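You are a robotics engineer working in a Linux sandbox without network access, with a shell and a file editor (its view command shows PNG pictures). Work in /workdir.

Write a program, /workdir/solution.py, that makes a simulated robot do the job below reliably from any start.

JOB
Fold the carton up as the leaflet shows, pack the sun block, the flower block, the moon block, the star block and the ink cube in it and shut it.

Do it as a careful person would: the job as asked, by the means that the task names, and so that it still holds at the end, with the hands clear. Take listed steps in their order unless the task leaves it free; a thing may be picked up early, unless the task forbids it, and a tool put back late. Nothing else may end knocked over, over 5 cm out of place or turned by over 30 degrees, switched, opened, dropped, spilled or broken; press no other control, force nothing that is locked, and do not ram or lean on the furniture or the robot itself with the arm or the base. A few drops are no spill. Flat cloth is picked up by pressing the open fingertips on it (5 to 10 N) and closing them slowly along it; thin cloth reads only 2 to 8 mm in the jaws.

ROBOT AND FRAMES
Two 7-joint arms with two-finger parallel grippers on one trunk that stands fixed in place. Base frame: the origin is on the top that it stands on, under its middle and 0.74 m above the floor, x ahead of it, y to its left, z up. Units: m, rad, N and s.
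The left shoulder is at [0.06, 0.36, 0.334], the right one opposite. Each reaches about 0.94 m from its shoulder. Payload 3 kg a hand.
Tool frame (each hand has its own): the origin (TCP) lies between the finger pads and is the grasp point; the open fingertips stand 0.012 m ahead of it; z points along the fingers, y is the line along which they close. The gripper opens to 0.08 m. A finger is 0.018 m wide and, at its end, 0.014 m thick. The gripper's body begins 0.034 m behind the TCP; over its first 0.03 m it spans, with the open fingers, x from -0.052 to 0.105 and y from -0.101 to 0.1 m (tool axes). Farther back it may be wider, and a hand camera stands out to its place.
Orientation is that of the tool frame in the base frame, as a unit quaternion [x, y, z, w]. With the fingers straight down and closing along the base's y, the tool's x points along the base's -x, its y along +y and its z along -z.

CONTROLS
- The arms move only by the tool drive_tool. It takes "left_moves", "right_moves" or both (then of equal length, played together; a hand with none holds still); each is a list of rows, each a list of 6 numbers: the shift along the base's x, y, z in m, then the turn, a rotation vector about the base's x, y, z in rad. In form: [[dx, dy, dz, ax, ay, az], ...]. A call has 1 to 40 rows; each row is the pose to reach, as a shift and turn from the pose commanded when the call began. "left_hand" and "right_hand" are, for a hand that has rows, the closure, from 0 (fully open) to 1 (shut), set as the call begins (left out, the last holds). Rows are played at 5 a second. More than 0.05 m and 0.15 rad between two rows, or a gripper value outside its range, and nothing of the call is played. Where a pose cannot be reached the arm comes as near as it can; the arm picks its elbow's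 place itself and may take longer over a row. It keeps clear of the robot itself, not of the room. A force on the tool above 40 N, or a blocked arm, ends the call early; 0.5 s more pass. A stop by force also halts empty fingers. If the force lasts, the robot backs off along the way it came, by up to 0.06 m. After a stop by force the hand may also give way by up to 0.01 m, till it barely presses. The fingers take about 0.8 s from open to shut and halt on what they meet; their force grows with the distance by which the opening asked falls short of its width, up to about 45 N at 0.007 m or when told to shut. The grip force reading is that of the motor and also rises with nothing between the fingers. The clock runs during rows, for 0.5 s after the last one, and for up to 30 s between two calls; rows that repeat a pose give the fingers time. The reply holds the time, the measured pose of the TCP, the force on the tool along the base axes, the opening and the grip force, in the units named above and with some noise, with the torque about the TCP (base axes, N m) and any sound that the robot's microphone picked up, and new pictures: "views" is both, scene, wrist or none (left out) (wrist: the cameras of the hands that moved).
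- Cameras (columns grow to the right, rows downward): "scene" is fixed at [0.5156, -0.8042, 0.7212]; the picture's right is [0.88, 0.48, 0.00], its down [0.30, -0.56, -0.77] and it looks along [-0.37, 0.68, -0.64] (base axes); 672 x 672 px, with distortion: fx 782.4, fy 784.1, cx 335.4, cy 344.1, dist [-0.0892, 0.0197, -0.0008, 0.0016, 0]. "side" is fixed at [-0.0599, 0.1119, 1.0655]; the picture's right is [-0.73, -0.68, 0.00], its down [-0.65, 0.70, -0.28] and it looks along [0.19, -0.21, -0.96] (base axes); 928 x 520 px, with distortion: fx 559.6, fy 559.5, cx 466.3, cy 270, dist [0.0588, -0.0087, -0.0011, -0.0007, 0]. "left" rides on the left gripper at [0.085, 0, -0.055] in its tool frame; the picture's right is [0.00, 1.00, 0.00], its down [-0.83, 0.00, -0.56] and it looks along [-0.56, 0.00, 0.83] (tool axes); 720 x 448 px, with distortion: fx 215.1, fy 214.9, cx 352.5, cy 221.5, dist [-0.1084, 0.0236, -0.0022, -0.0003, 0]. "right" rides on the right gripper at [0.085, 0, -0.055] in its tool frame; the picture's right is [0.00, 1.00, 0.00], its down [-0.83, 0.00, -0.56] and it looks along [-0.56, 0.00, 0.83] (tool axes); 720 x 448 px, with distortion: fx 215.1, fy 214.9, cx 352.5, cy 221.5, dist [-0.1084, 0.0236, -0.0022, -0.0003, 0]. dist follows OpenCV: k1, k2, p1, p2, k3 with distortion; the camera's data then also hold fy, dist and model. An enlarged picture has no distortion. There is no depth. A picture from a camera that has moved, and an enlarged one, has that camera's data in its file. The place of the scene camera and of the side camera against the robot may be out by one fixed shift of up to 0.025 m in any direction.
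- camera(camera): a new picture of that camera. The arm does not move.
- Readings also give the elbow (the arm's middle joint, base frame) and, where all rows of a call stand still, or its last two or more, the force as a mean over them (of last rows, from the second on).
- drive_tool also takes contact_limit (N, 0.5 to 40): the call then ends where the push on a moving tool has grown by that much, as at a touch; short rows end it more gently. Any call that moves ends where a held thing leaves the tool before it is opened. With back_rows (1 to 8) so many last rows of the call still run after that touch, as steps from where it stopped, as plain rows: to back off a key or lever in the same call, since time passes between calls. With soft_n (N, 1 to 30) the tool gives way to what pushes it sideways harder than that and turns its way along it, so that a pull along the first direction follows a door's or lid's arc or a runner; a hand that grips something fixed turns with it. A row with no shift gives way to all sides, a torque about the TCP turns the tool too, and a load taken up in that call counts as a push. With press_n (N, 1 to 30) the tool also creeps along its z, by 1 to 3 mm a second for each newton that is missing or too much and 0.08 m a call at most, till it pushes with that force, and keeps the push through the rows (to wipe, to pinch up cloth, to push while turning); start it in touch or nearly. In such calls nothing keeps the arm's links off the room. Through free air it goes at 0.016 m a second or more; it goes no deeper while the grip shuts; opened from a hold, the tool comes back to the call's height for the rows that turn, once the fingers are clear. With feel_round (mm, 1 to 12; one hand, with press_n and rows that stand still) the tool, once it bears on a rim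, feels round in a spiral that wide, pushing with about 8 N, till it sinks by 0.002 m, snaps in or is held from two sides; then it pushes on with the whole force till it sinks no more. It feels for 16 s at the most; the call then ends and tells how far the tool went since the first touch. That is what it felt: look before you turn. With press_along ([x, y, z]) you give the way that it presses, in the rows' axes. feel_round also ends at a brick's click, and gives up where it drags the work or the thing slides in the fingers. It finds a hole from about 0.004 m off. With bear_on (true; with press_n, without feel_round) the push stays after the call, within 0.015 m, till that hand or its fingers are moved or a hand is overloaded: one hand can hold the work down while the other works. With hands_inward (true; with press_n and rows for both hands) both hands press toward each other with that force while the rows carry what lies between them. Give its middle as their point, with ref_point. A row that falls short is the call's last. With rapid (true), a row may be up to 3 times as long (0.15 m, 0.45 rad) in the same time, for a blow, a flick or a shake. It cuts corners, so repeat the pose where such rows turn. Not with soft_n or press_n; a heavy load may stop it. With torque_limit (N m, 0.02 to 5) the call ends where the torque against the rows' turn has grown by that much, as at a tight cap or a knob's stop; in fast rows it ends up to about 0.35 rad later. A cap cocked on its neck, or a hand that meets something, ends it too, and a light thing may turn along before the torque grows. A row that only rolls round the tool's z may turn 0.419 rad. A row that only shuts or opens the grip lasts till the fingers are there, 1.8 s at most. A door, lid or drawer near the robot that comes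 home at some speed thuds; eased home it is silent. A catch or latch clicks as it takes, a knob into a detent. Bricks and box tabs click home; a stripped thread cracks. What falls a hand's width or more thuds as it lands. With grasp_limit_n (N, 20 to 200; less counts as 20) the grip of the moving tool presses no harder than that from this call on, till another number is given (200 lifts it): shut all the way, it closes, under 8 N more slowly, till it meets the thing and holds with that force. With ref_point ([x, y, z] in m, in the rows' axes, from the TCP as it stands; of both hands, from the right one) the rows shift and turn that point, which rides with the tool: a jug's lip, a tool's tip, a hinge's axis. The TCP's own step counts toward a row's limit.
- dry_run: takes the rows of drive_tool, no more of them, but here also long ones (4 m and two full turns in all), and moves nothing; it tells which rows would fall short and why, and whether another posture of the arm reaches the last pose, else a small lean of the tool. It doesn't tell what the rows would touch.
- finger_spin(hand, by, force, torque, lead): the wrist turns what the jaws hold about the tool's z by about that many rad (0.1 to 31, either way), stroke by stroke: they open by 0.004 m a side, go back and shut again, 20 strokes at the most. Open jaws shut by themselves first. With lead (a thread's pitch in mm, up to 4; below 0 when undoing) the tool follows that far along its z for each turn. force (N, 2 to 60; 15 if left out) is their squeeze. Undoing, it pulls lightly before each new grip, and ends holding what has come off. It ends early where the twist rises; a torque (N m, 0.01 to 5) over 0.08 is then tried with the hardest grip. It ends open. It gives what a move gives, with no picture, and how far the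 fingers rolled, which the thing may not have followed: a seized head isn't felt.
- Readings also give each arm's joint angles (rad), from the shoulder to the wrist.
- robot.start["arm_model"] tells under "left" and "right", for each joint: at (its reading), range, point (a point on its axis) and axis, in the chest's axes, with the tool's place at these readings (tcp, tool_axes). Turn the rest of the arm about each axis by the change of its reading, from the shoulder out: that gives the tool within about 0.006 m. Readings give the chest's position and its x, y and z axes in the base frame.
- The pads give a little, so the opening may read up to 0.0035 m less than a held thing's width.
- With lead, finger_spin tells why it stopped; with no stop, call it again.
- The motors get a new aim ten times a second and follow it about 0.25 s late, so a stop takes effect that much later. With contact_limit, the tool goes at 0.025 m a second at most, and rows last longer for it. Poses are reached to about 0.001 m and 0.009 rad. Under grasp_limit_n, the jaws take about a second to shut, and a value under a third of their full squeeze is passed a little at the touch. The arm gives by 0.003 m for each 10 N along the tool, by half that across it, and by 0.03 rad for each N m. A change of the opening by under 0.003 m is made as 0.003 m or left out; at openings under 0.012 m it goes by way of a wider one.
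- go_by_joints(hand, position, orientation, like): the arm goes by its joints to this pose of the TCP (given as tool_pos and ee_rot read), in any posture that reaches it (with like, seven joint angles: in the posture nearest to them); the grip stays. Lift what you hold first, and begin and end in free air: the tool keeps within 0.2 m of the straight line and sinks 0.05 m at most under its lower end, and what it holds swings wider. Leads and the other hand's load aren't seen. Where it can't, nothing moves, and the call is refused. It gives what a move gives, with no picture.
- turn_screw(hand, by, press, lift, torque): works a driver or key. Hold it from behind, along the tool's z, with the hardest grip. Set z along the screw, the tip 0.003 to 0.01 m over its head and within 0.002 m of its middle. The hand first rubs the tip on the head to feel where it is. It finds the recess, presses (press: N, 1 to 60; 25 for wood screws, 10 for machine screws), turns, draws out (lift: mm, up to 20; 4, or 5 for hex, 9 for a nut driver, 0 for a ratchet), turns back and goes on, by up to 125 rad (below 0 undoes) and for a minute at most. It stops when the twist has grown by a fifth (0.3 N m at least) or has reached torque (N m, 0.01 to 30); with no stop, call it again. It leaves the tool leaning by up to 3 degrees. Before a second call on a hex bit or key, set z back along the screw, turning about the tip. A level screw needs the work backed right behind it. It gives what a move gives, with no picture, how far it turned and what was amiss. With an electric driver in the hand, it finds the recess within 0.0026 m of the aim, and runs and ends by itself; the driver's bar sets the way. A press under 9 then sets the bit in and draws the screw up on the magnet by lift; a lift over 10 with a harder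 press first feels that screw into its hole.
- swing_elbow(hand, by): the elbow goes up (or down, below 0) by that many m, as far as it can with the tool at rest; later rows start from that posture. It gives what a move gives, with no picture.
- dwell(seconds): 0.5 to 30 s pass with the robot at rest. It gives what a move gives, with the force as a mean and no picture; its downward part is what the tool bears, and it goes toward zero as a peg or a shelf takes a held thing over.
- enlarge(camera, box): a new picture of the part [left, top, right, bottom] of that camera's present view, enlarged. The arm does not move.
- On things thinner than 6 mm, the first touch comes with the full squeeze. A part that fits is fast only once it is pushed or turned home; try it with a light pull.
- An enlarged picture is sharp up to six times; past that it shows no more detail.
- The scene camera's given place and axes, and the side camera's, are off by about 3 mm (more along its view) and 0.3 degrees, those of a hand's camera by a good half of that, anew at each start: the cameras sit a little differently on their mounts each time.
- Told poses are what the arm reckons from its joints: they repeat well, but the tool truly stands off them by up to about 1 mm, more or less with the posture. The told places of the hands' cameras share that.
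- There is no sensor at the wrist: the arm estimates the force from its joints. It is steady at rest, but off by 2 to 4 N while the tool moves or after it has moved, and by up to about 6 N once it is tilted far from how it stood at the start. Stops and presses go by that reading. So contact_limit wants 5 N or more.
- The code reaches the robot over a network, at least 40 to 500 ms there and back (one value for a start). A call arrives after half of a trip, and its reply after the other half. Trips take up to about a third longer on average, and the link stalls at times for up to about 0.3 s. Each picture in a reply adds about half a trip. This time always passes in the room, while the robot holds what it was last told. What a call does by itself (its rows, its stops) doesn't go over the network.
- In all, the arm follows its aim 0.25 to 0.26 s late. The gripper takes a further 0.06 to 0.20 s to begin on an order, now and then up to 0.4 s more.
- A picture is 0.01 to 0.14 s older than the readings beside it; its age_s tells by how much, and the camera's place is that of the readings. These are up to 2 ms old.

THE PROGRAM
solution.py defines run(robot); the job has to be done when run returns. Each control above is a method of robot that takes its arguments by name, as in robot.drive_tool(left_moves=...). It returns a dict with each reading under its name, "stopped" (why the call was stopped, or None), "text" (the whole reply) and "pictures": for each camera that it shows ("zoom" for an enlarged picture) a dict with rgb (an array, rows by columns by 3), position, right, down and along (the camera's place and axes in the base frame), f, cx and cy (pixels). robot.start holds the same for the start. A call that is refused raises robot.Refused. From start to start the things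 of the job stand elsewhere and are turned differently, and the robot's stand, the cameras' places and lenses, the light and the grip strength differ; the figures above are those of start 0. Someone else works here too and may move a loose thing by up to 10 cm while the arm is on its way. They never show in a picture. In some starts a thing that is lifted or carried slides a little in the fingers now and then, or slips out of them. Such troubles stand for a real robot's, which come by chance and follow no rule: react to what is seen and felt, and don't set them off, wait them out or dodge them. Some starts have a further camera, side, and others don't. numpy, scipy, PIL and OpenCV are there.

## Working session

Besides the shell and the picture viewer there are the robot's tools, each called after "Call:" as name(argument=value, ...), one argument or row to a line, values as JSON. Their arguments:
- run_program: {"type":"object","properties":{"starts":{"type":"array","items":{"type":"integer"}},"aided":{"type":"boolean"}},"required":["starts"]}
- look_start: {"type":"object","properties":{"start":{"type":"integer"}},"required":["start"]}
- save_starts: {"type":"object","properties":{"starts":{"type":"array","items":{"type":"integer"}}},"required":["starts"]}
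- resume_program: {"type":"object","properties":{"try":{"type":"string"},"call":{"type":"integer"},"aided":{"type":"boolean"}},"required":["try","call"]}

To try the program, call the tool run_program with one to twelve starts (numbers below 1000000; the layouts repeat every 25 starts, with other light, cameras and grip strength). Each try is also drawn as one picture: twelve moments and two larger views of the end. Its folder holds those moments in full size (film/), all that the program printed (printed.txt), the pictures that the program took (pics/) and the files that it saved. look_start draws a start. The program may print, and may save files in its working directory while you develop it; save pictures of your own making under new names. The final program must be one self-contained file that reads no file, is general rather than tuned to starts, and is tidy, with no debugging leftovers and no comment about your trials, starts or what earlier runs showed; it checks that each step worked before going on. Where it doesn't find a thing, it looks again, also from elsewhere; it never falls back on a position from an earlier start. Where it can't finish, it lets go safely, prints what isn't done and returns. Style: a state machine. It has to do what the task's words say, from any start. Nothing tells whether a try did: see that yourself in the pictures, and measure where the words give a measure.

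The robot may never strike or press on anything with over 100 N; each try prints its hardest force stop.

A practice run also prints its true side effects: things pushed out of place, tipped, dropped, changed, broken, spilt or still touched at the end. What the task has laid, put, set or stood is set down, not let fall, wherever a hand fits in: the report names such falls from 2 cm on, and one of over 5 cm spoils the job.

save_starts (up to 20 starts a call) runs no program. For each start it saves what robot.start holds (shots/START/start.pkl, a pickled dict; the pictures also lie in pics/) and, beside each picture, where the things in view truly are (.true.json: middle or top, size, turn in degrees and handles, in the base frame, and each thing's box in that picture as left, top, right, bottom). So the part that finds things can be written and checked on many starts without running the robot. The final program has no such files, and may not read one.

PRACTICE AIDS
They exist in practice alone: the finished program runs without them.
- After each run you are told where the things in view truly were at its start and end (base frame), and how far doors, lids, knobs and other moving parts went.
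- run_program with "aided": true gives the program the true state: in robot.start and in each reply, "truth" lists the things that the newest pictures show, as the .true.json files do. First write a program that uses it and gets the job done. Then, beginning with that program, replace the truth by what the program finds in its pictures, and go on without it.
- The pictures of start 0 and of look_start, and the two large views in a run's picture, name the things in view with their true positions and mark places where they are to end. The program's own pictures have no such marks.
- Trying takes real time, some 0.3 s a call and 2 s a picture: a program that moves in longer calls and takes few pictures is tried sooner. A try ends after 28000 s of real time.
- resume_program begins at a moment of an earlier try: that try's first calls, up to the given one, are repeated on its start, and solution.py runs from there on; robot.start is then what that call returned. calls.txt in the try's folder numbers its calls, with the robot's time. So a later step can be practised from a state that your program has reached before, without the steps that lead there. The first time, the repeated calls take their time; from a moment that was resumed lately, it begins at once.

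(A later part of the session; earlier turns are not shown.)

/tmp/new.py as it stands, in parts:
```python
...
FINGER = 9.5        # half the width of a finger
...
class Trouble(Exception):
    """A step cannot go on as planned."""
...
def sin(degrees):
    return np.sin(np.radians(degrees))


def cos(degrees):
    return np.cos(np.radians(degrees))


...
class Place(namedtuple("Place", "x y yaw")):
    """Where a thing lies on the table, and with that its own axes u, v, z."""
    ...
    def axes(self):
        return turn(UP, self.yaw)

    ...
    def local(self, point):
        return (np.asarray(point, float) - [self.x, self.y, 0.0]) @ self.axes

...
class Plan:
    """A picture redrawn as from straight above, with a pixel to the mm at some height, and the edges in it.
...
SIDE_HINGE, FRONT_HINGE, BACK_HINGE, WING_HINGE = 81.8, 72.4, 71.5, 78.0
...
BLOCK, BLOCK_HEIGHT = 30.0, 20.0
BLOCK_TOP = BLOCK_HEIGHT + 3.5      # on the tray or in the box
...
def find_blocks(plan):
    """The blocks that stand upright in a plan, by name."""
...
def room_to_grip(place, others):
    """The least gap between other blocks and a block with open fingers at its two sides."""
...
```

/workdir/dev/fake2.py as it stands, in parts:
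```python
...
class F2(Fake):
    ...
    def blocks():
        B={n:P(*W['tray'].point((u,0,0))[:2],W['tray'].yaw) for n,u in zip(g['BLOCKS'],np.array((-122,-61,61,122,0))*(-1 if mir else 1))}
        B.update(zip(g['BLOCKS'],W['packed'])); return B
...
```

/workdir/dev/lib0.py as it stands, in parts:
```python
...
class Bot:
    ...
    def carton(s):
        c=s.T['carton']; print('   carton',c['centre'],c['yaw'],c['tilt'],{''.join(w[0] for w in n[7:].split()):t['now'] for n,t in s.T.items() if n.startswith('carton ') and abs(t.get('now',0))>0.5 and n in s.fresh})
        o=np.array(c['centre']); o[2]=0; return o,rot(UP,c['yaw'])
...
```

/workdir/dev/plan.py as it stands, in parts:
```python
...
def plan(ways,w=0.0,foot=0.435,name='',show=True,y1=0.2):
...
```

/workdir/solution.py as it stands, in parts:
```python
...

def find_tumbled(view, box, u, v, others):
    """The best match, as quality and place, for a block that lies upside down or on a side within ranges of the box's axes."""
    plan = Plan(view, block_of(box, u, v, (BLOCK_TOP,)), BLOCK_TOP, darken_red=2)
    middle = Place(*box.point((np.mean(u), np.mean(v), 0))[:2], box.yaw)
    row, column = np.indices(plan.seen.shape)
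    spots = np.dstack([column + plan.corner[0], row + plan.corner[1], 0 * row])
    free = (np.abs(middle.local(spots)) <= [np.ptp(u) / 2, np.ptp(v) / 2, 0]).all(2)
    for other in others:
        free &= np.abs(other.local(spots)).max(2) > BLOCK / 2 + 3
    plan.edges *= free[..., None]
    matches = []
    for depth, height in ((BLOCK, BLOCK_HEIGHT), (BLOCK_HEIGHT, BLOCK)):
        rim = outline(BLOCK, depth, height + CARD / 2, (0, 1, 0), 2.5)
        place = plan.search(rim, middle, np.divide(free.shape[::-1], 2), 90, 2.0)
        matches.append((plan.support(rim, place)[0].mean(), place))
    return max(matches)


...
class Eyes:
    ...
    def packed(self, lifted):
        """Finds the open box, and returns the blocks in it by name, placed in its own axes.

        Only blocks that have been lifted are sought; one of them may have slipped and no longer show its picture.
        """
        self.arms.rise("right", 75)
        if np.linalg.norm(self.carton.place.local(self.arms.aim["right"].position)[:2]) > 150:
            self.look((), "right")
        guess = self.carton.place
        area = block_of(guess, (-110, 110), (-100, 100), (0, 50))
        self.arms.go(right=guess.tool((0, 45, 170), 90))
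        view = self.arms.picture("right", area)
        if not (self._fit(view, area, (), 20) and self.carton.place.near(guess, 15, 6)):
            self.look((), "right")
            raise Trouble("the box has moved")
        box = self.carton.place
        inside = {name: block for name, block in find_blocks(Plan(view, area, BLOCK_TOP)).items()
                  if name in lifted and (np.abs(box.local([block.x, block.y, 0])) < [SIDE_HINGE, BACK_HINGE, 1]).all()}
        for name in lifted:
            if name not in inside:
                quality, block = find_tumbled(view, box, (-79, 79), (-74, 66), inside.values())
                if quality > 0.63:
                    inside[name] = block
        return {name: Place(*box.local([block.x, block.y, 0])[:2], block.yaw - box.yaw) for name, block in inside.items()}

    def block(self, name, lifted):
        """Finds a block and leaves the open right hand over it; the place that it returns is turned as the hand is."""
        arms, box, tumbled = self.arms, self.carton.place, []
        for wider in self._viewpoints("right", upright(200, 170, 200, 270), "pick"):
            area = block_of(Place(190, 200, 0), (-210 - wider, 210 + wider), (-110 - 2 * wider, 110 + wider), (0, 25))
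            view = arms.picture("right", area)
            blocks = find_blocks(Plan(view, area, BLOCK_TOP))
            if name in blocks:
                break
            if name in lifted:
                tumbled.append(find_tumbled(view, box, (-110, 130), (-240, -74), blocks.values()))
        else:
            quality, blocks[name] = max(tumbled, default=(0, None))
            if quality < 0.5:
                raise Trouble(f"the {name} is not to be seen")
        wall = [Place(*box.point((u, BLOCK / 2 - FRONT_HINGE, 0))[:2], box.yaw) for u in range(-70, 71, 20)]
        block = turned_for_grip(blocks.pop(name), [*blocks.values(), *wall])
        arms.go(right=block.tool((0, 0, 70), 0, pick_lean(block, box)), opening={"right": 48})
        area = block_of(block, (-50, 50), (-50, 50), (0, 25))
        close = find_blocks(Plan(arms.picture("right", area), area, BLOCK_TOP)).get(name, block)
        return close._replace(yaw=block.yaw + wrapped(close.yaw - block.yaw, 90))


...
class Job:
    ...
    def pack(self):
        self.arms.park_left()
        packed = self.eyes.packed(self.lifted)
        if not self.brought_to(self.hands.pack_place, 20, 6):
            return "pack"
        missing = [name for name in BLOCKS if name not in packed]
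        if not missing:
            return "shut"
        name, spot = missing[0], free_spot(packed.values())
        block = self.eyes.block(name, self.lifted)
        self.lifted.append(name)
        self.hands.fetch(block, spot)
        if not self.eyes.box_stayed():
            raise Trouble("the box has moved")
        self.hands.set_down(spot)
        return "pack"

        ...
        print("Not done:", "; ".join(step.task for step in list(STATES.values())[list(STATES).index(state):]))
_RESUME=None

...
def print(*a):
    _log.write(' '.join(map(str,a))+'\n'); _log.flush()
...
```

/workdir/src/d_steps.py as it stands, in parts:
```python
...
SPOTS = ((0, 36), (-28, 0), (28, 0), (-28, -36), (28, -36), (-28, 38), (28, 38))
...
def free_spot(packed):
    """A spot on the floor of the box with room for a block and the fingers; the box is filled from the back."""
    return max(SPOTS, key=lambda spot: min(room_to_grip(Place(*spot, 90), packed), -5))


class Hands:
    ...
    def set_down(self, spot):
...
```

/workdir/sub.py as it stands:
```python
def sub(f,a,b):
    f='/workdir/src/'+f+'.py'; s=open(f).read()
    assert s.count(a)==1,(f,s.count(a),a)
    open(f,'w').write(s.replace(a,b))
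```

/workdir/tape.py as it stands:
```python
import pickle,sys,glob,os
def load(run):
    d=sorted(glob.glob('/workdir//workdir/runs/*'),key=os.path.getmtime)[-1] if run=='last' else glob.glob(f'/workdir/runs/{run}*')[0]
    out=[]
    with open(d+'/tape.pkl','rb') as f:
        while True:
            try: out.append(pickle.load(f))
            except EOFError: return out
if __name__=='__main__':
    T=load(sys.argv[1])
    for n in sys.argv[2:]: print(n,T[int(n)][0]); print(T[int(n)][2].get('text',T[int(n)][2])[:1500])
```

```bash
cd /workdir; cat dev/replay.py | head -40; for s in 708 711 701; do echo == $s; sed -n '/STATE pack/,$p' runs/123_start$s/log.txt | grep -E "packed|DROP|Trouble|block|cube|STOP|Not done" | cut -c1-130 | head -26; done
```

```text
# ---- practice only: record replies, replay the first calls of an earlier try ----
import pickle as _pk, os as _os, traceback as _tb
_inner=run
class _Tape:
    def __init__(s,robot):
        s._r=robot; s._n=0; s.Refused=robot.Refused; s._old=[]; s._f=open('tape.pkl','wb')
        if _RESUME:
            with open(_RESUME[0],'rb') as f:
                s._old=[_pk.load(f) for _ in range(_RESUME[1]+1)]
            s.start=s._unpack(s._old[0][2]); _pk.dump(s._old[0],s._f)
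        else:
            s.start=robot.start; _pk.dump(('start',{},s._pack(robot.start)),s._f)
    def _pack(s,o):
        o=dict(o)
        if o.get('pictures'): o['pictures']={k:{**c,'rgb':cv2.imencode('.png',c['rgb'])[1].tobytes()} for k,c in o['pictures'].items()}
        return o
    def _unpack(s,o):
        o=dict(o)
        if o.get('pictures'): o['pictures']={k:{**c,'rgb':cv2.imdecode(np.frombuffer(c['rgb'],'u1'),1)} for k,c in o['pictures'].items()}
        return o
    def __getattr__(s,name):
        def call(**kw):
            s._n+=1
            if s._n<len(s._old):
                e=s._old[s._n]; _pk.dump(e,s._f); s._f.flush()
                if e[0]!=name: print('REPLAY MISMATCH',s._n,e[0],name); raise SystemExit
                for k in ('left_moves','right_moves'):
                    if (k in kw)!=(k in e[1]) or k in kw and np.abs(np.array(kw[k][-1])-e[1][k][-1]).max()>3e-4: print('REPLAY DIFFERS',s._n,k)
                if s._n==len(s._old)-1: print('=== live from here')
                if 'refused' in e[2]: raise s.Refused(e[2]['refused'])
                return s._unpack(e[2])
            try: o=getattr(s._r,name)(**kw)
            except s.Refused as x:
                _pk.dump((name,kw,{'refused':str(x)}),s._f); s._f.flush(); raise
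            _pk.dump((name,kw,s._pack(o)),s._f); s._f.flush(); return o
        return call
def run(robot):
    try: _inner(_Tape(robot))
    except SystemExit: pass
== 708
  packed
   sun block [ 69.2 209.8 271.4] err [ 0.2 -2.2  1.4]
  DROP -83
Trouble while trying to pack the blocks: forced
  packed
   sun block [251.3  67.3 198.6] err [ 1.3 -3.7  0.6]
#319 drive r=293,-90,26 F=0,2,0 op=29 STOP stopped in row 8 (right hand): the force on the tool changed by as much as was asked; t
  packed sun [ 1. 35. 89.]
   flower block [130.4 209.8 272.5] err [ 0.4 -2.2  2.5]
  packed flow[ -28.    1. -180.] sun [ -1.  35. -92.]
   moon block [250.5 211.  180. ] err [-1.5 -1.   0. ]
  DROP -76
Trouble while trying to pack the blocks: forced
  packed flow[ -29.    0. -179.] sun [-1. 35. -1.]
   moon block [203.  152.2 282. ] err [ 1.  -5.8  2. ]
#373 drive r=257,-65,28 F=1,2,4 op=29 STOP stopped in row 8 (right hand): the force on the tool changed by as much as was asked; t
  packed flow[ -28.    1. -179.] sun [28. -7. 89.] moon[-1. 35. 89.]
   star block [313.1 211.9 180.7] err [ 0.1 -0.1  0.7]
  packed star[ -28.  -33. -181.] flow[ -28.    1. -180.] sun [28. -7. 89.] moon[-1. 35. -1.]
   ink cube [191.4 210.  269.8] err [ 0.4 -2.  -0.2]
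Trouble while trying to pack the blocks: the box has moved
  packed star[ -28.  -33. -180.] flow[ -28.    1. -180.] sun [26. -7. 89.] moon[-1. 35. -1.]
   ink cube [191.8 210.8 271. ] err [ 0.8 -1.2  1. ]
#425 drive r=248,-30,44 F=1,2,1 op=30 STOP stopped in row 5 (right hand): the force on the tool changed by as much as was asked; t
Trouble while trying to pack the blocks: the block came down on something
  packed star[ -28.  -33. -180.] flow[ -29.    1. -179.] sun [ 26.  -7. -91.] moon[-1. 35. 89.]
== 711
  packed
   sun block [ 70.1 213.6 272.4] err [1.1 1.6 2.4]
  DROP -76
Trouble while trying to pack the blocks: forced
  packed
   sun block [228.9 113.1 194.3] err [-2.1 -0.9 -1.7]
  packed sun [  -1.   28. -179.]
   flower block [130.9 213.6 272.8] err [0.9 1.6 2.8]
#322 drive r=305,-43,43 F=-1,-3,-0 op=29 STOP stopped in row 6 (right hand): the force on the tool changed by as much as was asked
Trouble while trying to pack the blocks: the block came down on something
  packed sun [  -1.   28. -179.]
   flower block [131.  213.  274.5] err [1.  2.  1.5]
#348 drive r=306,-42,42 F=-1,-1,-0 op=29 STOP stopped in row 5 (right hand): the force on the tool changed by as much as was asked
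Trouble while trying to pack the blocks: the block came down on something
  packed sun [  -1.   29. -180.]
   flower block [130.8 209.8 277. ] err [0.8 1.8 2. ]
  DROP -68
Trouble while trying to pack the blocks: forced
  packed sun [  -1.   29. -180.]
   flower block [305.9 182.9 270. ] err [ 19.9 158.9 -16. ]
#391 drive r=306,183,45 F=-3,-0,1 op=48 STOP stopped in row 2 (right hand): the force on the tool changed by as much as was asked;
Trouble while trying to pack the blocks: a finger came down on a block
  packed sun [  -1.   29. -180.]
Trouble while trying to pack the blocks: the flower block is not to be seen
  packed sun [  -1.   29. -181.]
Trouble while trying to pack the blocks: the flower block is not to be seen
== 701
  packed
   sun block [314. 211. 180.] err [-2. -1.  0.]
#299 drive l=275,65,26 F=2,1,4 op=29 STOP stopped in row 8 (left hand): the force on the tool changed by as much as was asked; the
  packed sun [   1.   34. -180.]
   flower block [253.5 211.  180. ] err [-1.5 -1.   0. ]
  DROP -60
Trouble while trying to pack the blocks: forced
  packed sun [   0.   34. -180.] flow[-26. -44.   1.]
   moon block [131.8 209.8 268.7] err [-1.2 -1.2 -1.3]
  packed moon[ -26.   -1. -180.] sun [   0.   34. -181.] flow[-27. -45.  -1.]
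   star block [ 70.6 210.  268. ] err [-1.4 -2.  -2. ]
  packed moon[ -26.   -0. -180.] star[  29.   -1. -181.] sun [   1.   34. -181.] flow[-27. -45.  -1.]
   ink cube [192.9 210.  270.8] err [-1.1 -2.   0.8]
  DROP -68
Trouble while trying to pack the blocks: forced
  packed moon[ -27.   -1. -179.] star[  29.   -0. -181.] sun [   0.   34. -179.] flow[-26. -45.   1.]
   ink cube [303.5  79.  270.9] err [ 90.5  49.  -17.1]
Trouble while trying to pack the blocks: the fingers missed what they were to hold
  packed moon[ -26.   -1. -180.] star[  29.   -1. -182.] sun [   1.   34. -180.] flow[-27. -45.   1.]
   ink cube [199.8  32.6 283.8] err [-9.2  5.6 -5.2]
#400 drive l=199,-36,64 F=2,2,6 op=48 STOP stopped in row 2 (left hand): the force on the tool passed its limit at 44 N (the readi
Trouble while trying to pack the blocks: stopped in row 2 (left hand): the force on the tool passed its limit at 44 N (the reading
  packed moon[ -26.   -1. -179.] star[  30.    1. -181.] sun [   0.   34. -180.] flow[-26. -45.   0.] ink [ 32. -34.  89.]
```

```bash
cd /workdir; cat > dev/off.py <<'EOF'
"off.py RUN : replays a try offline with its own program and logs find_tumbled"
import sys,os,re,tempfile,pickle
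sys.path.insert(0,'/workdir')
from tape import load
run=sys.argv[1]; N=len(load(run))-1
src=open(f'/workdir/runs/{run}/solution.py').read().replace('_RESUME=None',f"_RESUME=('/workdir/runs/{run}/tape.pkl',{N})")
os.chdir(tempfile.mkdtemp()); G={}; exec(src,G); np=G['np']; out=[]
f=G['find_tumbled']; eyes=[]
init=G['Eyes'].__init__
def i2(s,*a): init(s,*a); eyes.append(s)
G['Eyes'].__init__=i2
def g(view,box,u,v,others):
    others=list(others); q,p=f(view,box,u,v,others)
    tr=[(np.hypot(t.x-p.x,t.y-p.y),n,G['_T'][n]['centre'][2]*1000) for n in G['BLOCKS'] for t in [G['_truth'](eyes[0],n)] if t]
    d,n,z=min(tr); out.append(f"{'in' if v[1]>0 else 'out'} {q:.2f}{'T' if d<8 else 'f'}"+(f'z{z:.0f}' if d<8 else ''))
    return q,p
G['find_tumbled']=g
class R:
    class Refused(Exception): pass
    def __getattr__(s,n): raise SystemExit
G['run'](R())
print(run,', '.join(out))
EOF
nproc; ls runs | grep ^123_ | OMP_NUM_THREADS=1 xargs -P 12 -n1 python3 dev/off.py 2>&1 | cut -c1-520
```

```text
2
123_start713 in 0.42f, out 0.91Tz10
123_start705 in 0.47f
123_start701 in 0.85Tz18, in 0.87Tz18, in 0.88Tz18, in 0.86Tz18, in 0.51f, out 0.50f, out 0.50f, out 0.43f, in 0.88Tz18, in 0.52f, in 0.52f, out 0.45f, out 0.51f, out 0.44f, in 0.89Tz18, in 0.78Tz13
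123_start702 in 0.49f, out 0.49f, out 0.53Tz15, out 0.77Tz15, in 0.76Tz18, in 0.74Tz18, in 0.75Tz18, in 0.51f, out 0.74Tz10, out 0.70Tz10, out 0.65Tz10, in 0.82Tz18, in 0.66Tz13, in 0.77Tz18, in 0.69Tz13, in 0.51f, in 0.79Tz18, in 0.71Tz13
123_start708 in 0.51f, out 0.66Tz10, out 0.69Tz10, out 0.58Tz10, in 0.70Tz13, in 0.67Tz13, in 0.68Tz13, in 0.52f, out 0.70Tz15, out 0.60Tz15, out 0.69Tz15, in 0.68Tz13, in 0.65Tz13, in 0.69Tz13, in 0.69Tz13, in 0.72Tz13, in 0.66Tz13, in 0.47f, in 0.69Tz13, in 0.69Tz13, in 0.51f, in 0.51f, in 0.69Tz13, in 0.69Tz13, in 0.49f, in 0.49f, in 0.49f, in 0.85Tz13, in 0.67Tz13
123_start712 in 0.45f, in 0.65Tz13, in 0.65Tz13, in 0.45f, in 0.58Tz13, in 0.58Tz13, in 0.58Tz13, out 0.51f, out 0.45f, out 0.49f, in 0.60Tz13, in 0.60Tz13, in 0.60Tz13, in 0.60Tz13, out 0.36f, out 0.48f, out 0.27f, in 0.64Tz13, in 0.43f, in 0.43f, in 0.59Tz13, in 0.59Tz13, in 0.59Tz13, in 0.59Tz13, in 0.59Tz13, out 0.34f, out 0.34f, out 0.27f, in 0.60Tz13, in 0.60Tz13, in 0.60Tz13, in 0.60Tz13, in 0.60Tz13, out 0.34f, out 0.41f, out 0.27f, in 0.62Tz13, in 0.62Tz13, in 0.62Tz13, in 0.62Tz13, in 0.62Tz13, out 0.35f,
123_start711 in 0.52f, in 0.52f, in 0.54f, in 0.54f, in 0.50f, in 0.50f, in 0.50f, out 0.47f, out 0.45f, out 0.50f, in 0.47f, in 0.47f, in 0.47f, in 0.47f, out 0.47f, out 0.45f, out 0.48f, in 0.52f, in 0.52f, in 0.52f, in 0.52f, out 0.46f, out 0.48f, out 0.49f, in 0.47f, in 0.47f, in 0.47f, in 0.47f, out 0.46f, out 0.48f, out 0.47f, in 0.52f, in 0.52f, in 0.52f, in 0.52f, out 0.47f, out 0.48f, out 0.47f, in 0.49f, in 0.49f, in 0.49f, in 0.49f, out 0.49f, out 0.47f, out 0.47f, in 0.49f, in 0.49f, in 0.49f, in 0.49f,
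123_start710 in 0.88Tz18, in 0.88Tz18, in 0.89Tz18, in 0.89Tz18, in 0.50f, out 0.36f, out 0.40Tz62, out 0.29f, in 0.86Tz18, in 0.46f, out 0.36f, out 0.39Tz62, out 0.33f, in 0.89Tz18, in 0.49f, out 0.34f, out 0.36Tz62, out 0.31f, in 0.87Tz18, in 0.47f, out 0.36f, out 0.38Tz62, out 0.28f, in 0.88Tz18, in 0.41f, out 0.33f, out 0.39Tz62, out 0.29f, in 0.89Tz18, in 0.50f, out 0.35f, out 0.39Tz62, out 0.26f, in 0.90Tz18, in 0.45f, out 0.35f, out 0.38Tz62, out 0.27f, in 0.90Tz18, in 0.47f, out 0.36f, out 0.37Tz62, out 0.3
123_start704 in 0.91Tz18, in 0.89Tz18, in 0.91Tz18, in 0.90Tz18, in 0.52f, out 0.34f, out 0.41Tz62, out 0.31f, in 0.91Tz18, in 0.51f, out 0.34f, out 0.39Tz62, out 0.32f, in 0.91Tz18, in 0.49f, out 0.33f, out 0.40Tz62, out 0.31f, in 0.90Tz18, in 0.49f, out 0.33f, out 0.39Tz62, out 0.33f, in 0.91Tz18, in 0.49f, out 0.32f, out 0.40Tz62, out 0.30f, in 0.92Tz18, in 0.50f, out 0.32f, out 0.40Tz62, out 0.31f, in 0.90Tz18, in 0.50f, out 0.32f, out 0.40Tz62, out 0.32f, in 0.91Tz18, in 0.50f, out 0.33f, out 0.40Tz62, out 0.3
123_start709 in 0.46f, out 0.54f, out 0.55Tz15, out 0.52f, in 0.70Tz18, in 0.71Tz18, in 0.75Tz18, in 0.76Tz18, in 0.49f, out 0.35f, in 0.76Tz18, in 0.49Tz13, in 0.49Tz13, out 0.34f, out 0.32f, out 0.28f, in 0.75Tz18, in 0.55Tz13, in 0.55Tz13, out 0.35f, out 0.34f, out 0.28f, in 0.76Tz18, in 0.49Tz13, in 0.49Tz13, out 0.34f, out 0.33f, out 0.29f, in 0.75Tz18, in 0.52f, in 0.52f, out 0.37f, out 0.33f, out 0.27f, in 0.74Tz18, in 0.52Tz13, in 0.52Tz13, out 0.37f, out 0.33f, out 0.27f, in 0.75Tz18, in 0.50f, in 0.50f, o
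123_start718 in 0.51f, out 0.48f, out 0.45f, out 0.50f, in 0.48f, out 0.51f, out 0.43f, out 0.50f, in 0.49f, in 0.49f, out 0.49f, out 0.46f, out 0.51f, in 0.49f, in 0.49f, in 0.49f, out 0.51f, out 0.45f, out 0.52f, in 0.49f, in 0.49f, in 0.49f, in 0.49f, out 0.50f, out 0.45f, out 0.48f, in 0.52f, in 0.52f, in 0.52f, in 0.52f, in 0.52f, out 0.48f, out 0.47f, out 0.52f, in 0.52f, in 0.52f, in 0.52f, in 0.52f, in 0.52f, in 0.52f, out 0.50f, out 0.44f, out 0.47f, in 0.48f, in 0.48f, in 0.48f, in 0.48f, in 0.48f, in 0.4
123_start706 in 0.50f, out 0.67Tz10, out 0.61Tz10, out 0.57Tz10, in 0.61Tz13, in 0.61Tz13, out 0.51f, out 0.50f, out 0.53f, in 0.60Tz13, in 0.60Tz13, in 0.60Tz13, out 0.49f, out 0.53f, out 0.50f, in 0.58Tz13, in 0.58Tz13, in 0.58Tz13, in 0.58Tz13, out 0.49f, out 0.49f, out 0.49f, in 0.62Tz13, in 0.62Tz13, in 0.62Tz13, in 0.62Tz13, out 0.49f, out 0.48f, out 0.46f, in 0.59Tz13, in 0.59Tz13, in 0.59Tz13, in 0.59Tz13, out 0.49f, out 0.49f, out 0.52f, in 0.58Tz13, in 0.58Tz13, in 0.58Tz13, in 0.58Tz13, in 0.58Tz13, out 
```

```bash
cd /workdir; cat > dev/off2.py <<'EOF'
"off2.py RUN : false matches of find_tumbled in the views of a normal try"
import sys,os,re,tempfile,pickle
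sys.path.insert(0,'/workdir')
from tape import load
run=sys.argv[1]; N=len(load(run))-1
src=open(f'/workdir/runs/{run}/solution.py').read().replace('_RESUME=None',f"_RESUME=('/workdir/runs/{run}/tape.pkl',{N})")
src=src.replace("        for name in lifted:\n            if name not in inside:","        OUT.append('i%.2f'%find_tumbled(view, box, (-79, 79), (-74, 66), inside.values())[0])\n        for name in lifted:\n            if name not in inside:")
src=src.replace("            if name in blocks:\n                break","            OUT.append('o%.2f'%find_tumbled(view, box, (-110, 130), (-240, -74), blocks.values())[0])\n            if name in blocks:\n                break")
src=src.replace('        if not missing:\n            return "shut"','        if not missing:\n            raise SystemExit')
os.chdir(tempfile.mkdtemp()); G={'OUT':[]}; exec(src,G)
class R:
    class Refused(Exception): pass
    def __getattr__(s,n): raise SystemExit
G['run'](R())
print(run,*[o[1:] for o in G['OUT'] if o[0]=='i'],'|',*[o[1:] for o in G['OUT'] if o[0]=='o'])
EOF
time (ls runs | grep -E '^(122|118)_' | OMP_NUM_THREADS=1 xargs -P 2 -n1 python3 dev/off2.py 2>&1)
```

```text
118_start512 0.47 0.39 0.40 0.37 0.39 0.45 | 0.51 0.51 0.51 0.53 0.34
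118_start513 0.50 0.40 0.41 0.41 0.51 0.44 | 0.48 0.54 0.53 0.51 0.33
118_start514 0.48 0.40 0.48 0.41 0.48 0.50 | 0.54 0.54 0.53 0.54 0.36
118_start515 0.46 0.41 0.41 0.43 0.44 0.46 | 0.51 0.51 0.47 0.48 0.31
118_start516 0.49 0.43 0.37 0.39 0.44 0.45 | 0.53 0.55 0.53 0.53 0.35
118_start517 0.50 0.42 0.52 0.42 0.43 0.47 | 0.52 0.51 0.56 0.52 0.34
118_start519 0.47 0.40 0.46 0.46 0.45 0.46 | 0.54 0.51 0.55 0.53 0.32
118_start518 0.49 0.43 0.46 0.44 0.48 0.46 | 0.47 0.46 0.46 0.50 0.31
118_start521 0.51 0.39 0.40 0.40 0.39 0.42 | 0.51 0.51 0.51 0.53 0.31
118_start520 0.50 0.40 0.45 0.43 0.46 0.48 | 0.55 0.54 0.48 0.51 0.33
118_start524 0.55 0.56 0.53 0.56 0.56 0.56 | 0.48 0.49 0.49 0.51 0.48
118_start523 0.48 0.38 0.50 0.43 0.48 0.48 | 0.46 0.47 0.45 0.50 0.30
122_start600 0.47 0.44 0.46 0.43 0.48 0.47 | 0.50 0.55 0.51 0.53 0.33
122_start601 0.53 0.53 0.53 0.55 0.54 0.54 | 0.46 0.47 0.46 0.48 0.45
122_start603 0.45 0.46 0.44 0.50 0.43 0.52 | 0.50 0.50 0.47 0.50 0.33
122_start607 0.41 0.44 0.41 0.41 0.38 0.50 | 0.48 0.48 0.48 0.47 0.37
122_start614 0.41 0.40 0.38 0.40 0.40 0.46 | 0.47 0.48 0.47 0.50 0.32
122_start615 0.49 0.43 0.47 0.44 0.48 0.46 | 0.48 0.50 0.48 0.49 0.31
122_start616 0.49 0.40 0.42 0.44 0.44 0.43 | 0.48 0.48 0.48 0.50 0.30
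122_start617 0.53 0.41 0.46 0.46 0.46 0.47 | 0.52 0.46 0.48 0.51 0.33
122_start620 0.40 0.43 0.44 0.41 0.44 0.49 | 0.44 0.45 0.47 0.47 0.32
122_start622 0.55 0.46 0.51 0.51 0.46 0.47 | 0.48 0.50 0.51 0.51 0.34
122_start623 0.47 0.40 0.46 0.44 0.42 0.46 | 0.55 0.55 0.55 0.56 0.37
122_start624 0.53 0.54 0.53 0.56 0.58 0.56 | 0.50 0.48 0.48 0.49 0.49
real	4m39.036s
user	8m57.789s
sys	0m12.386s
```

```bash
cd /workdir; python3 - <<'EOF'
from sub import sub
sub('a_base','''    def tool(self, local, azimuth''','''    def relative(self, other):
        """Another place, told in this one's axes."""
        return Place(*self.local([other.x, other.y, 0])[:2], other.yaw - self.yaw)

    def tool(self, local, azimuth''')
sub('c_model','''    """The best match, as quality and place, for a block that lies upside down or on a side within ranges of the box's axes."""''',
'''    """The best match, as quality and place, for a block that lies upside down or on a side.

    The ranges to search and the places of the other blocks are given in the box's axes.
    """''')
sub('c_model','''    spots = np.dstack([column + plan.corner[0], row + plan.corner[1], 0 * row])
    free = (np.abs(middle.local(spots)) <= [np.ptp(u) / 2, np.ptp(v) / 2, 0]).all(2)
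''','''    spots = box.local(np.dstack([column + plan.corner[0], row + plan.corner[1], 0 * row]))
    free = ((spots >= [u[0], v[0], 0]) & (spots <= [u[1], v[1], 0])).all(2)
''')
sub('c_model','''        u, v, _ = np.abs(place.local([other.x, other.y, 0]))
        half = BLOCK / 2 * (abs(sin(other.yaw - place.yaw)) + abs(cos(other.yaw - place.yaw)))
        gaps.append(max(u - BLOCK / 2, v - 38) - half)
''','''        u, v, yaw = np.abs(place.relative(other))
        half = BLOCK / 2 * (abs(sin(yaw)) + abs(cos(yaw)))
        gaps += [max(u, v) - BLOCK / 2 - half, max(u - FINGER - 2.5, v - 38) - half]
''')
sub('c2_eyes','''        self.carton = carton

    def _stand''','''        self.carton = carton
        self.tumbled = {}   # blocks that no longer show their picture, each with its place in the box once it is there

    def _stand''')
sub('c2_eyes','''        inside = {name: block for name, block in find_blocks(Plan(view, area, BLOCK_TOP)).items()
                  if name in lifted and (np.abs(box.local([block.x, block.y, 0])) < [SIDE_HINGE, BACK_HINGE, 1]).all()}
        for name in lifted:
            if name not in inside:
                quality, block = find_tumbled(view, box, (-79, 79), (-74, 66), inside.values())
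                if quality > 0.63:
                    inside[name] = block
        return {name: Place(*box.local([block.x, block.y, 0])[:2], block.yaw - box.yaw) for name, block in inside.items()}
''','''        seen = {name: box.relative(block) for name, block in find_blocks(Plan(view, area, BLOCK_TOP)).items() if name in lifted}
        inside = {name: block for name, block in (self.tumbled | seen).items()
                  if block and abs(block.x) < SIDE_HINGE and abs(block.y) < BACK_HINGE}
        for name in lifted:
            if name not in inside:
                quality, block = find_tumbled(view, box, (-79, 79), (-74, 66), inside.values())
                if quality > 0.59:
                    inside[name] = self.tumbled[name] = box.relative(block)
        return inside
''')
sub('c2_eyes','''        arms, box, tumbled = self.arms, self.carton.place, []''','''        arms, box, matches = self.arms, self.carton.place, []''')
sub('c2_eyes','''                tumbled.append(find_tumbled(view, box, (-110, 130), (-240, -74), blocks.values()))
        else:
            quality, blocks[name] = max(tumbled, default=(0, None))
            if quality < 0.5:
                raise Trouble(f"the {name} is not to be seen")
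''','''                matches.append(find_tumbled(view, box, (-110, 130), (-240, -74), map(box.relative, blocks.values())))
        else:
            quality, blocks[name] = max(matches, default=(0, None))
            if quality < 0.52:
                raise Trouble(f"the {name} is not to be seen")
            self.tumbled[name] = None
''')
sub('e_job','''        self.hands.set_down(spot)
''','''        self.hands.set_down(spot)
        if name in self.eyes.tumbled:
            self.eyes.tumbled[name] = Place(*spot, 0)
''')
sub('d_steps','''SPOTS = ((0, 36), (-28, 0), (28, 0), (-28, -36), (28, -36), (-28, 38), (28, 38))''','''SPOTS = ((0, 36), (-28, 0), (28, 0), (-28, -36), (28, -36))''')
sub('d_steps','''    """A spot on the floor of the box with room for a block and the fingers; the box is filled from the back."""
    return max(SPOTS, key=lambda spot: min(room_to_grip(Place(*spot, 90), packed), -5))
''','''    """A spot on the floor of the box with room for a block and the fingers, as near as may be to the first free one of SPOTS."""
    def merit(spot):
        detour = min(8 * index + np.hypot(spot[0] - u, spot[1] - v) for index, (u, v) in enumerate(SPOTS))
        return 20 * min(room_to_grip(Place(*spot, 90), packed), 3) - detour

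    return max(((u, v) for u in range(-32, 33, 2) for v in range(-40, 41, 2)), key=merit)
''')
EOF
cat > dev/sp.py <<'EOF'
import time,sys
src=''.join(open(f'/workdir/src/{f}.py').read() for f in ('a_base','b_view','c_model','c2_eyes','d_steps','e_job')); exec(src)
rng=np.random.default_rng(0)
def trial(kind):
    packed=[]; worst=99; k=rng.integers(5); spots=[]
    for i in range(5):
        s=free_spot(packed); spots.append(s); worst=min(worst,room_to_grip(Place(*s,90),packed))
        e=rng.normal(0,1,3)
        if kind=='slide' and rng.random()<0.4: e[1]+=rng.uniform(-8,8)
        if kind=='drop' and i==k: e=np.array([rng.normal(0,5),rng.uniform(-48,s[1]+10)-s[1],rng.normal(0,6)])
        packed.append(Place(s[0]+e[0],s[1]+e[1],e[2]))
    return worst,spots
t=time.time()
for kind,n in (('plain',8),('slide',20),('drop',30)):
    R=[trial(kind) for _ in range(n)]; print(kind,np.sort([r[0] for r in R]).round(1)); 
    if kind!='drop':
        for r in R[:8]: print('   ',r[1])
print((time.time()-t)/58/5)
EOF
python3 dev/sp.py
```

```text
plain [3.  3.2 3.3 3.3 3.3 3.6 4.  4.3]
    [(0, 36), (-28, 0), (28, 0), (-28, -36), (28, -36)]
    [(0, 36), (-28, 0), (30, 0), (-28, -36), (30, -36)]
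    [(0, 36), (-28, 0), (30, 0), (-28, -36), (30, -36)]
    [(0, 36), (-28, 0), (30, 0), (-28, -36), (30, -36)]
    [(0, 36), (-28, 0), (30, 0), (-28, -36), (30, -36)]
    [(0, 36), (-28, 0), (28, 0), (-28, -36), (30, -36)]
    [(0, 36), (-28, 0), (28, 0), (-28, -36), (28, -36)]
    [(0, 36), (-28, 0), (30, 0), (-28, -36), (30, -36)]
slide [1.7 1.9 3.  3.  3.  3.1 3.1 3.1 3.2 3.2 3.4 3.4 3.5 3.5 3.7 3.9 3.9 4.
 4.  4.3]
    [(0, 36), (-28, 0), (28, 0), (-28, -36), (28, -36)]
    [(0, 36), (-28, 0), (30, 0), (-28, -36), (30, -36)]
    [(0, 36), (-28, 0), (30, 0), (-28, -36), (30, -36)]
    [(0, 36), (-28, 0), (30, 0), (-28, -36), (30, -36)]
    [(0, 36), (-28, -4), (32, -4), (-28, -36), (28, -36)]
    [(0, 36), (-28, -2), (28, -2), (-28, -36), (28, -36)]
    [(0, 36), (-28, 0), (30, 0), (-28, -36), (28, -36)]
    [(0, 36), (-28, 0), (28, 0), (-28, -36), (28, -36)]
drop [-11.1  -8.4  -7.1  -6.9  -5.6  -4.4  -4.3  -2.5  -2.1  -1.2  -0.6  -0.4
   1.4   2.1   2.9   2.9   3.    3.    3.    3.1   3.1   3.2   3.4   3.4
   3.7   3.7   3.8   4.1   4.2   4.5]
0.0493498629537122
```

```bash
cd /workdir && wc -l src/*.py && diff -r src bak/src_122 | head -250
```

```text
  328 src/a_base.py
  183 src/b_view.py
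  159 src/c2_eyes.py
  269 src/c_model.py
  487 src/d_steps.py
  200 src/e_job.py
  103 src/z_dev.py
 1729 total
diff -r src/a_base.py bak/src_122/a_base.py
105,108d104
<     def relative(self, other):
<         """Another place, told in this one's axes."""
<         return Place(*self.local([other.x, other.y, 0])[:2], other.yaw - self.yaw)
< 
diff -r src/c2_eyes.py bak/src_122/c2_eyes.py
9d8
<         self.tumbled = {}   # blocks that no longer show their picture, each with its place in the box once it is there
126,128c125,126
<         seen = {name: box.relative(block) for name, block in find_blocks(Plan(view, area, BLOCK_TOP)).items() if name in lifted}
<         inside = {name: block for name, block in (self.tumbled | seen).items()
<                   if block and abs(block.x) < SIDE_HINGE and abs(block.y) < BACK_HINGE}
---
>         inside = {name: block for name, block in find_blocks(Plan(view, area, BLOCK_TOP)).items()
>                   if name in lifted and (np.abs(box.local([block.x, block.y, 0])) < [SIDE_HINGE, BACK_HINGE, 1]).all()}
132,134c130,132
<                 if quality > 0.59:
<                     inside[name] = self.tumbled[name] = box.relative(block)
<         return inside
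---
>                 if quality > 0.63:
>                     inside[name] = block
>         return {name: Place(*box.local([block.x, block.y, 0])[:2], block.yaw - box.yaw) for name, block in inside.items()}
138c136
<         arms, box, matches = self.arms, self.carton.place, []
---
>         arms, box, tumbled = self.arms, self.carton.place, []
146c144
<                 matches.append(find_tumbled(view, box, (-110, 130), (-240, -74), map(box.relative, blocks.values())))
---
>                 tumbled.append(find_tumbled(view, box, (-110, 130), (-240, -74), blocks.values()))
148,149c146,147
<             quality, blocks[name] = max(matches, default=(0, None))
<             if quality < 0.52:
---
>             quality, blocks[name] = max(tumbled, default=(0, None))
>             if quality < 0.5:
151d148
<             self.tumbled[name] = None
diff -r src/c_model.py bak/src_122/c_model.py
225,228c225
<     """The best match, as quality and place, for a block that lies upside down or on a side.
< 
<     The ranges to search and the places of the other blocks are given in the box's axes.
<     """
---
>     """The best match, as quality and place, for a block that lies upside down or on a side within ranges of the box's axes."""
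232,233c229,230
<     spots = box.local(np.dstack([column + plan.corner[0], row + plan.corner[1], 0 * row]))
<     free = ((spots >= [u[0], v[0], 0]) & (spots <= [u[1], v[1], 0])).all(2)
---
>     spots = np.dstack([column + plan.corner[0], row + plan.corner[1], 0 * row])
>     free = (np.abs(middle.local(spots)) <= [np.ptp(u) / 2, np.ptp(v) / 2, 0]).all(2)
249,251c246,248
<         u, v, yaw = np.abs(place.relative(other))
<         half = BLOCK / 2 * (abs(sin(yaw)) + abs(cos(yaw)))
<         gaps += [max(u, v) - BLOCK / 2 - half, max(u - FINGER - 2.5, v - 38) - half]
---
>         u, v, _ = np.abs(place.local([other.x, other.y, 0]))
>         half = BLOCK / 2 * (abs(sin(other.yaw - place.yaw)) + abs(cos(other.yaw - place.yaw)))
>         gaps.append(max(u - BLOCK / 2, v - 38) - half)
diff -r src/d_steps.py bak/src_122/d_steps.py
13c13
< SPOTS = ((0, 36), (-28, 0), (28, 0), (-28, -36), (28, -36))
---
> SPOTS = ((0, 36), (-28, 0), (28, 0), (-28, -36), (28, -36), (-28, 38), (28, 38))
23,28c23,24
<     """A spot on the floor of the box with room for a block and the fingers, as near as may be to the first free one of SPOTS."""
<     def merit(spot):
<         detour = min(8 * index + np.hypot(spot[0] - u, spot[1] - v) for index, (u, v) in enumerate(SPOTS))
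<         return 20 * min(room_to_grip(Place(*spot, 90), packed), 3) - detour
< 
<     return max(((u, v) for u in range(-32, 33, 2) for v in range(-40, 41, 2)), key=merit)
---
>     """A spot on the floor of the box with room for a block and the fingers; the box is filled from the back."""
>     return max(SPOTS, key=lambda spot: min(room_to_grip(Place(*spot, 90), packed), -5))
diff -r src/e_job.py bak/src_122/e_job.py
145,146d144
<         if name in self.eyes.tumbled:
<             self.eyes.tumbled[name] = Place(*spot, 0)
```

```bash
cd /workdir && cat src/e_job.py
```

```text
State = namedtuple("State", "task visits")
STATES = {
    "survey": State("find the carton", 3),
    "clear_leaflet": State("slide the leaflet aside", 5),
    "clear_tray": State("slide the tray aside", 5),
    "place_blank": State("drag the blank between the arms", 16),
    "fold_sides": State("fold up the side walls", 6),
    "fold_ears": State("fold in the ears", 14),
    "fold_front": State("roll the front wall over and latch it", 6),
    "fold_wings": State("fold up the lid's wings", 8),
    "fold_back": State("fold up the back wall", 8),
    "fold_flap": State("fold the lid's flap", 6),
    "pack": State("pack the blocks", 20),
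    "shut": State("shut the lid", 6),
    "move_box": State("push the box back", 5),
    "return_tray": State("put the tray back", 5),
    "return_leaflet": State("put the leaflet back", 5),
}
MOST_TROUBLES = 12


class Job:
    """The state machine. A state looks first, and then either hands on to the next state or acts and is entered again."""

    def __init__(self, robot):
        self.arms = Arms(robot)
        self.carton = Carton()
        self.eyes = Eyes(self.arms, self.carton)
        self.hands = Hands(self.arms, self.carton)
        self.leaflet_home = self.tray_home = None
        self.lifted = []

    def standing(self, names, least, most=180):
        return all(least < self.carton.angle[name] < most for name in names)

    def brought_to(self, place, distance=8, angle=3):
        """Tells whether the carton is at a work place, and carries it there if not."""
        if self.carton.place.near(place, distance, angle):
            return True
        self.arms.rest("left")
        self.hands.carry(place)
        return False

    def survey(self):
        self.hands.table_end = self.eyes.survey()
        return "clear_leaflet" if self.hands.table_end > LEAFLET_ASIDE_X else "clear_tray"

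    def clear_leaflet(self):
        now = self.eyes.leaflet()
        self.leaflet_home = self.leaflet_home or now
        if now is None or now.x - LEAFLET_WIDTH / 2 * abs(sin(now.yaw)) > LEAFLET_ASIDE_X - 12:
            return "clear_tray"
        self.hands.slide_leaflet(now, Place(LEAFLET_ASIDE_X, now.y, 0))
        return "clear_leaflet"

    def clear_tray(self):
        now, blocks = self.eyes.tray()
        self.tray_home = self.tray_home or now
        if now.near(TRAY_ASIDE, 10, 4):
            return "place_blank"
        self.hands.slide_tray(now, TRAY_ASIDE, blocks.values())
        return "clear_tray"

    def place_blank(self):
        self.eyes.look()
        if self.carton.place.near(SIDES_PLACE, 10, 4):
            return "fold_sides"
        self.hands.drag_blank(SIDES_PLACE)
        return "place_blank"

    def fold_sides(self):
        self.eyes.look(SIDES)
        if self.standing(SIDES, 65):
            return "fold_ears"
        if not self.carton.place.near(SIDES_PLACE, 14, 5):
            return "place_blank"
        self.hands.fold_pair(SIDE_PAIR, SIDES_PLACE)
        return "fold_sides"

    def fold_ears(self):
        self.eyes.look([*SIDES, *EARS[FRONT].values(), *EARS[BACK].values()])
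        for end, ears in EARS.items():
            flat = [side for side, name in ears.items() if not self.standing([name], 70)]
            if flat:
                if self.brought_to(EARS_PLACE[end]):
                    self.hands.fold_ears(end, flat)
                return "fold_ears"
        return "fold_front"

    def fold_front(self):
        if self.arms.clicks >= 2:
            self.carton.latch()
            return "fold_wings"
        self.eyes.look(SIDES)
        self.arms.rest("left")
        if self.standing(["inner wall"], 60):
            self.hands.hold_for_front(31.5)
        else:
            self.hands.raise_front()
        self.hands.roll_front()
        self.hands.latch_front()
        return "fold_front"

    def fold_wings(self):
        self.eyes.look(WINGS)
        if self.standing(WINGS, 75):
            return "fold_back"
        if self.brought_to(WINGS_PLACE):
            self.hands.fold_pair(WING_PAIR)
        return "fold_wings"

    def fold_back(self):
        self.eyes.look(["back wall"], "right" if self.standing(["back wall"], 18) else "left")
        if self.standing(["back wall"], 18):
            return "fold_flap"
        if self.brought_to(ROCK_PLACE):
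            self.arms.park_left()
            self.hands.fold_back()
        return "fold_back"

    def fold_flap(self):
        self.arms.park_left()
        self.eyes.look(["back wall", "flap"] if self.standing(["flap"], 45) else ["back wall"], "right")
        if self.standing(["flap"], 55):
            return "pack"
        if self.brought_to(self.hands.pack_place, 20, 6):
            self.hands.fold_flap()
        return "fold_flap"

    def pack(self):
        self.arms.park_left()
        packed = self.eyes.packed(self.lifted)
        if not self.brought_to(self.hands.pack_place, 20, 6):
            return "pack"
        missing = [name for name in BLOCKS if name not in packed]
        if not missing:
            return "shut"
        name, spot = missing[0], free_spot(packed.values())
        block = self.eyes.block(name, self.lifted)
        self.lifted.append(name)
        self.hands.fetch(block, spot)
        if not self.eyes.box_stayed():
            raise Trouble("the box has moved")
        self.hands.set_down(spot)
        if name in self.eyes.tumbled:
            self.eyes.tumbled[name] = Place(*spot, 0)
        return "pack"

    def shut(self):
        if self.hands.lid_creased:
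            self.eyes.look(["back wall", "lid"])
        else:
            self.eyes.look(["back wall"], "right")
        if self.standing(["back wall", "lid"], 80):
            return "move_box"
        self.hands.shut()
        return "shut"

    def move_box(self):
        self.eyes.look()
        if self.carton.place.x < BOX_END_X + 25:
            return "return_tray"
        self.arms.rest("left")
        self.hands.push_box(self.carton.place.x - BOX_END_X)
        return "move_box"

    def return_tray(self):
        now, blocks = self.eyes.tray()
        if now.near(self.tray_home, 15, 6):
            return "return_leaflet"
        self.hands.slide_tray(now, self.tray_home, blocks.values())
        return "return_tray"

    def return_leaflet(self):
        home = self.leaflet_home
        now = home and self.eyes.leaflet()
        if now is None:
            return None
        overlap = home.local(block_of(self.carton.place, (-85, 85), (-76, 76), (0,)))[:, 0].max() + 10
        goal = Place(*home.point((max(0, overlap), 0, 0))[:2], home.yaw)
        if now.near(goal, 15, 6):
            return None
        self.hands.slide_leaflet(now, goal)
        return "return_leaflet"


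def run(robot):
    job, visits = Job(robot), Counter()
    state = "survey"
    while state and visits[state] < STATES[state].visits and visits[Trouble] < MOST_TROUBLES:
        visits[state] += 1
        try:
            state = getattr(job, state)()
        except Trouble as trouble:
            print(f"Trouble while trying to {STATES[state].task}: {trouble}")
            visits[Trouble] += 1
            job.arms.back_off()
    job.arms.back_off()
    if state:
        print("Not done:", "; ".join(step.task for step in list(STATES.values())[list(STATES).index(state):]))
```

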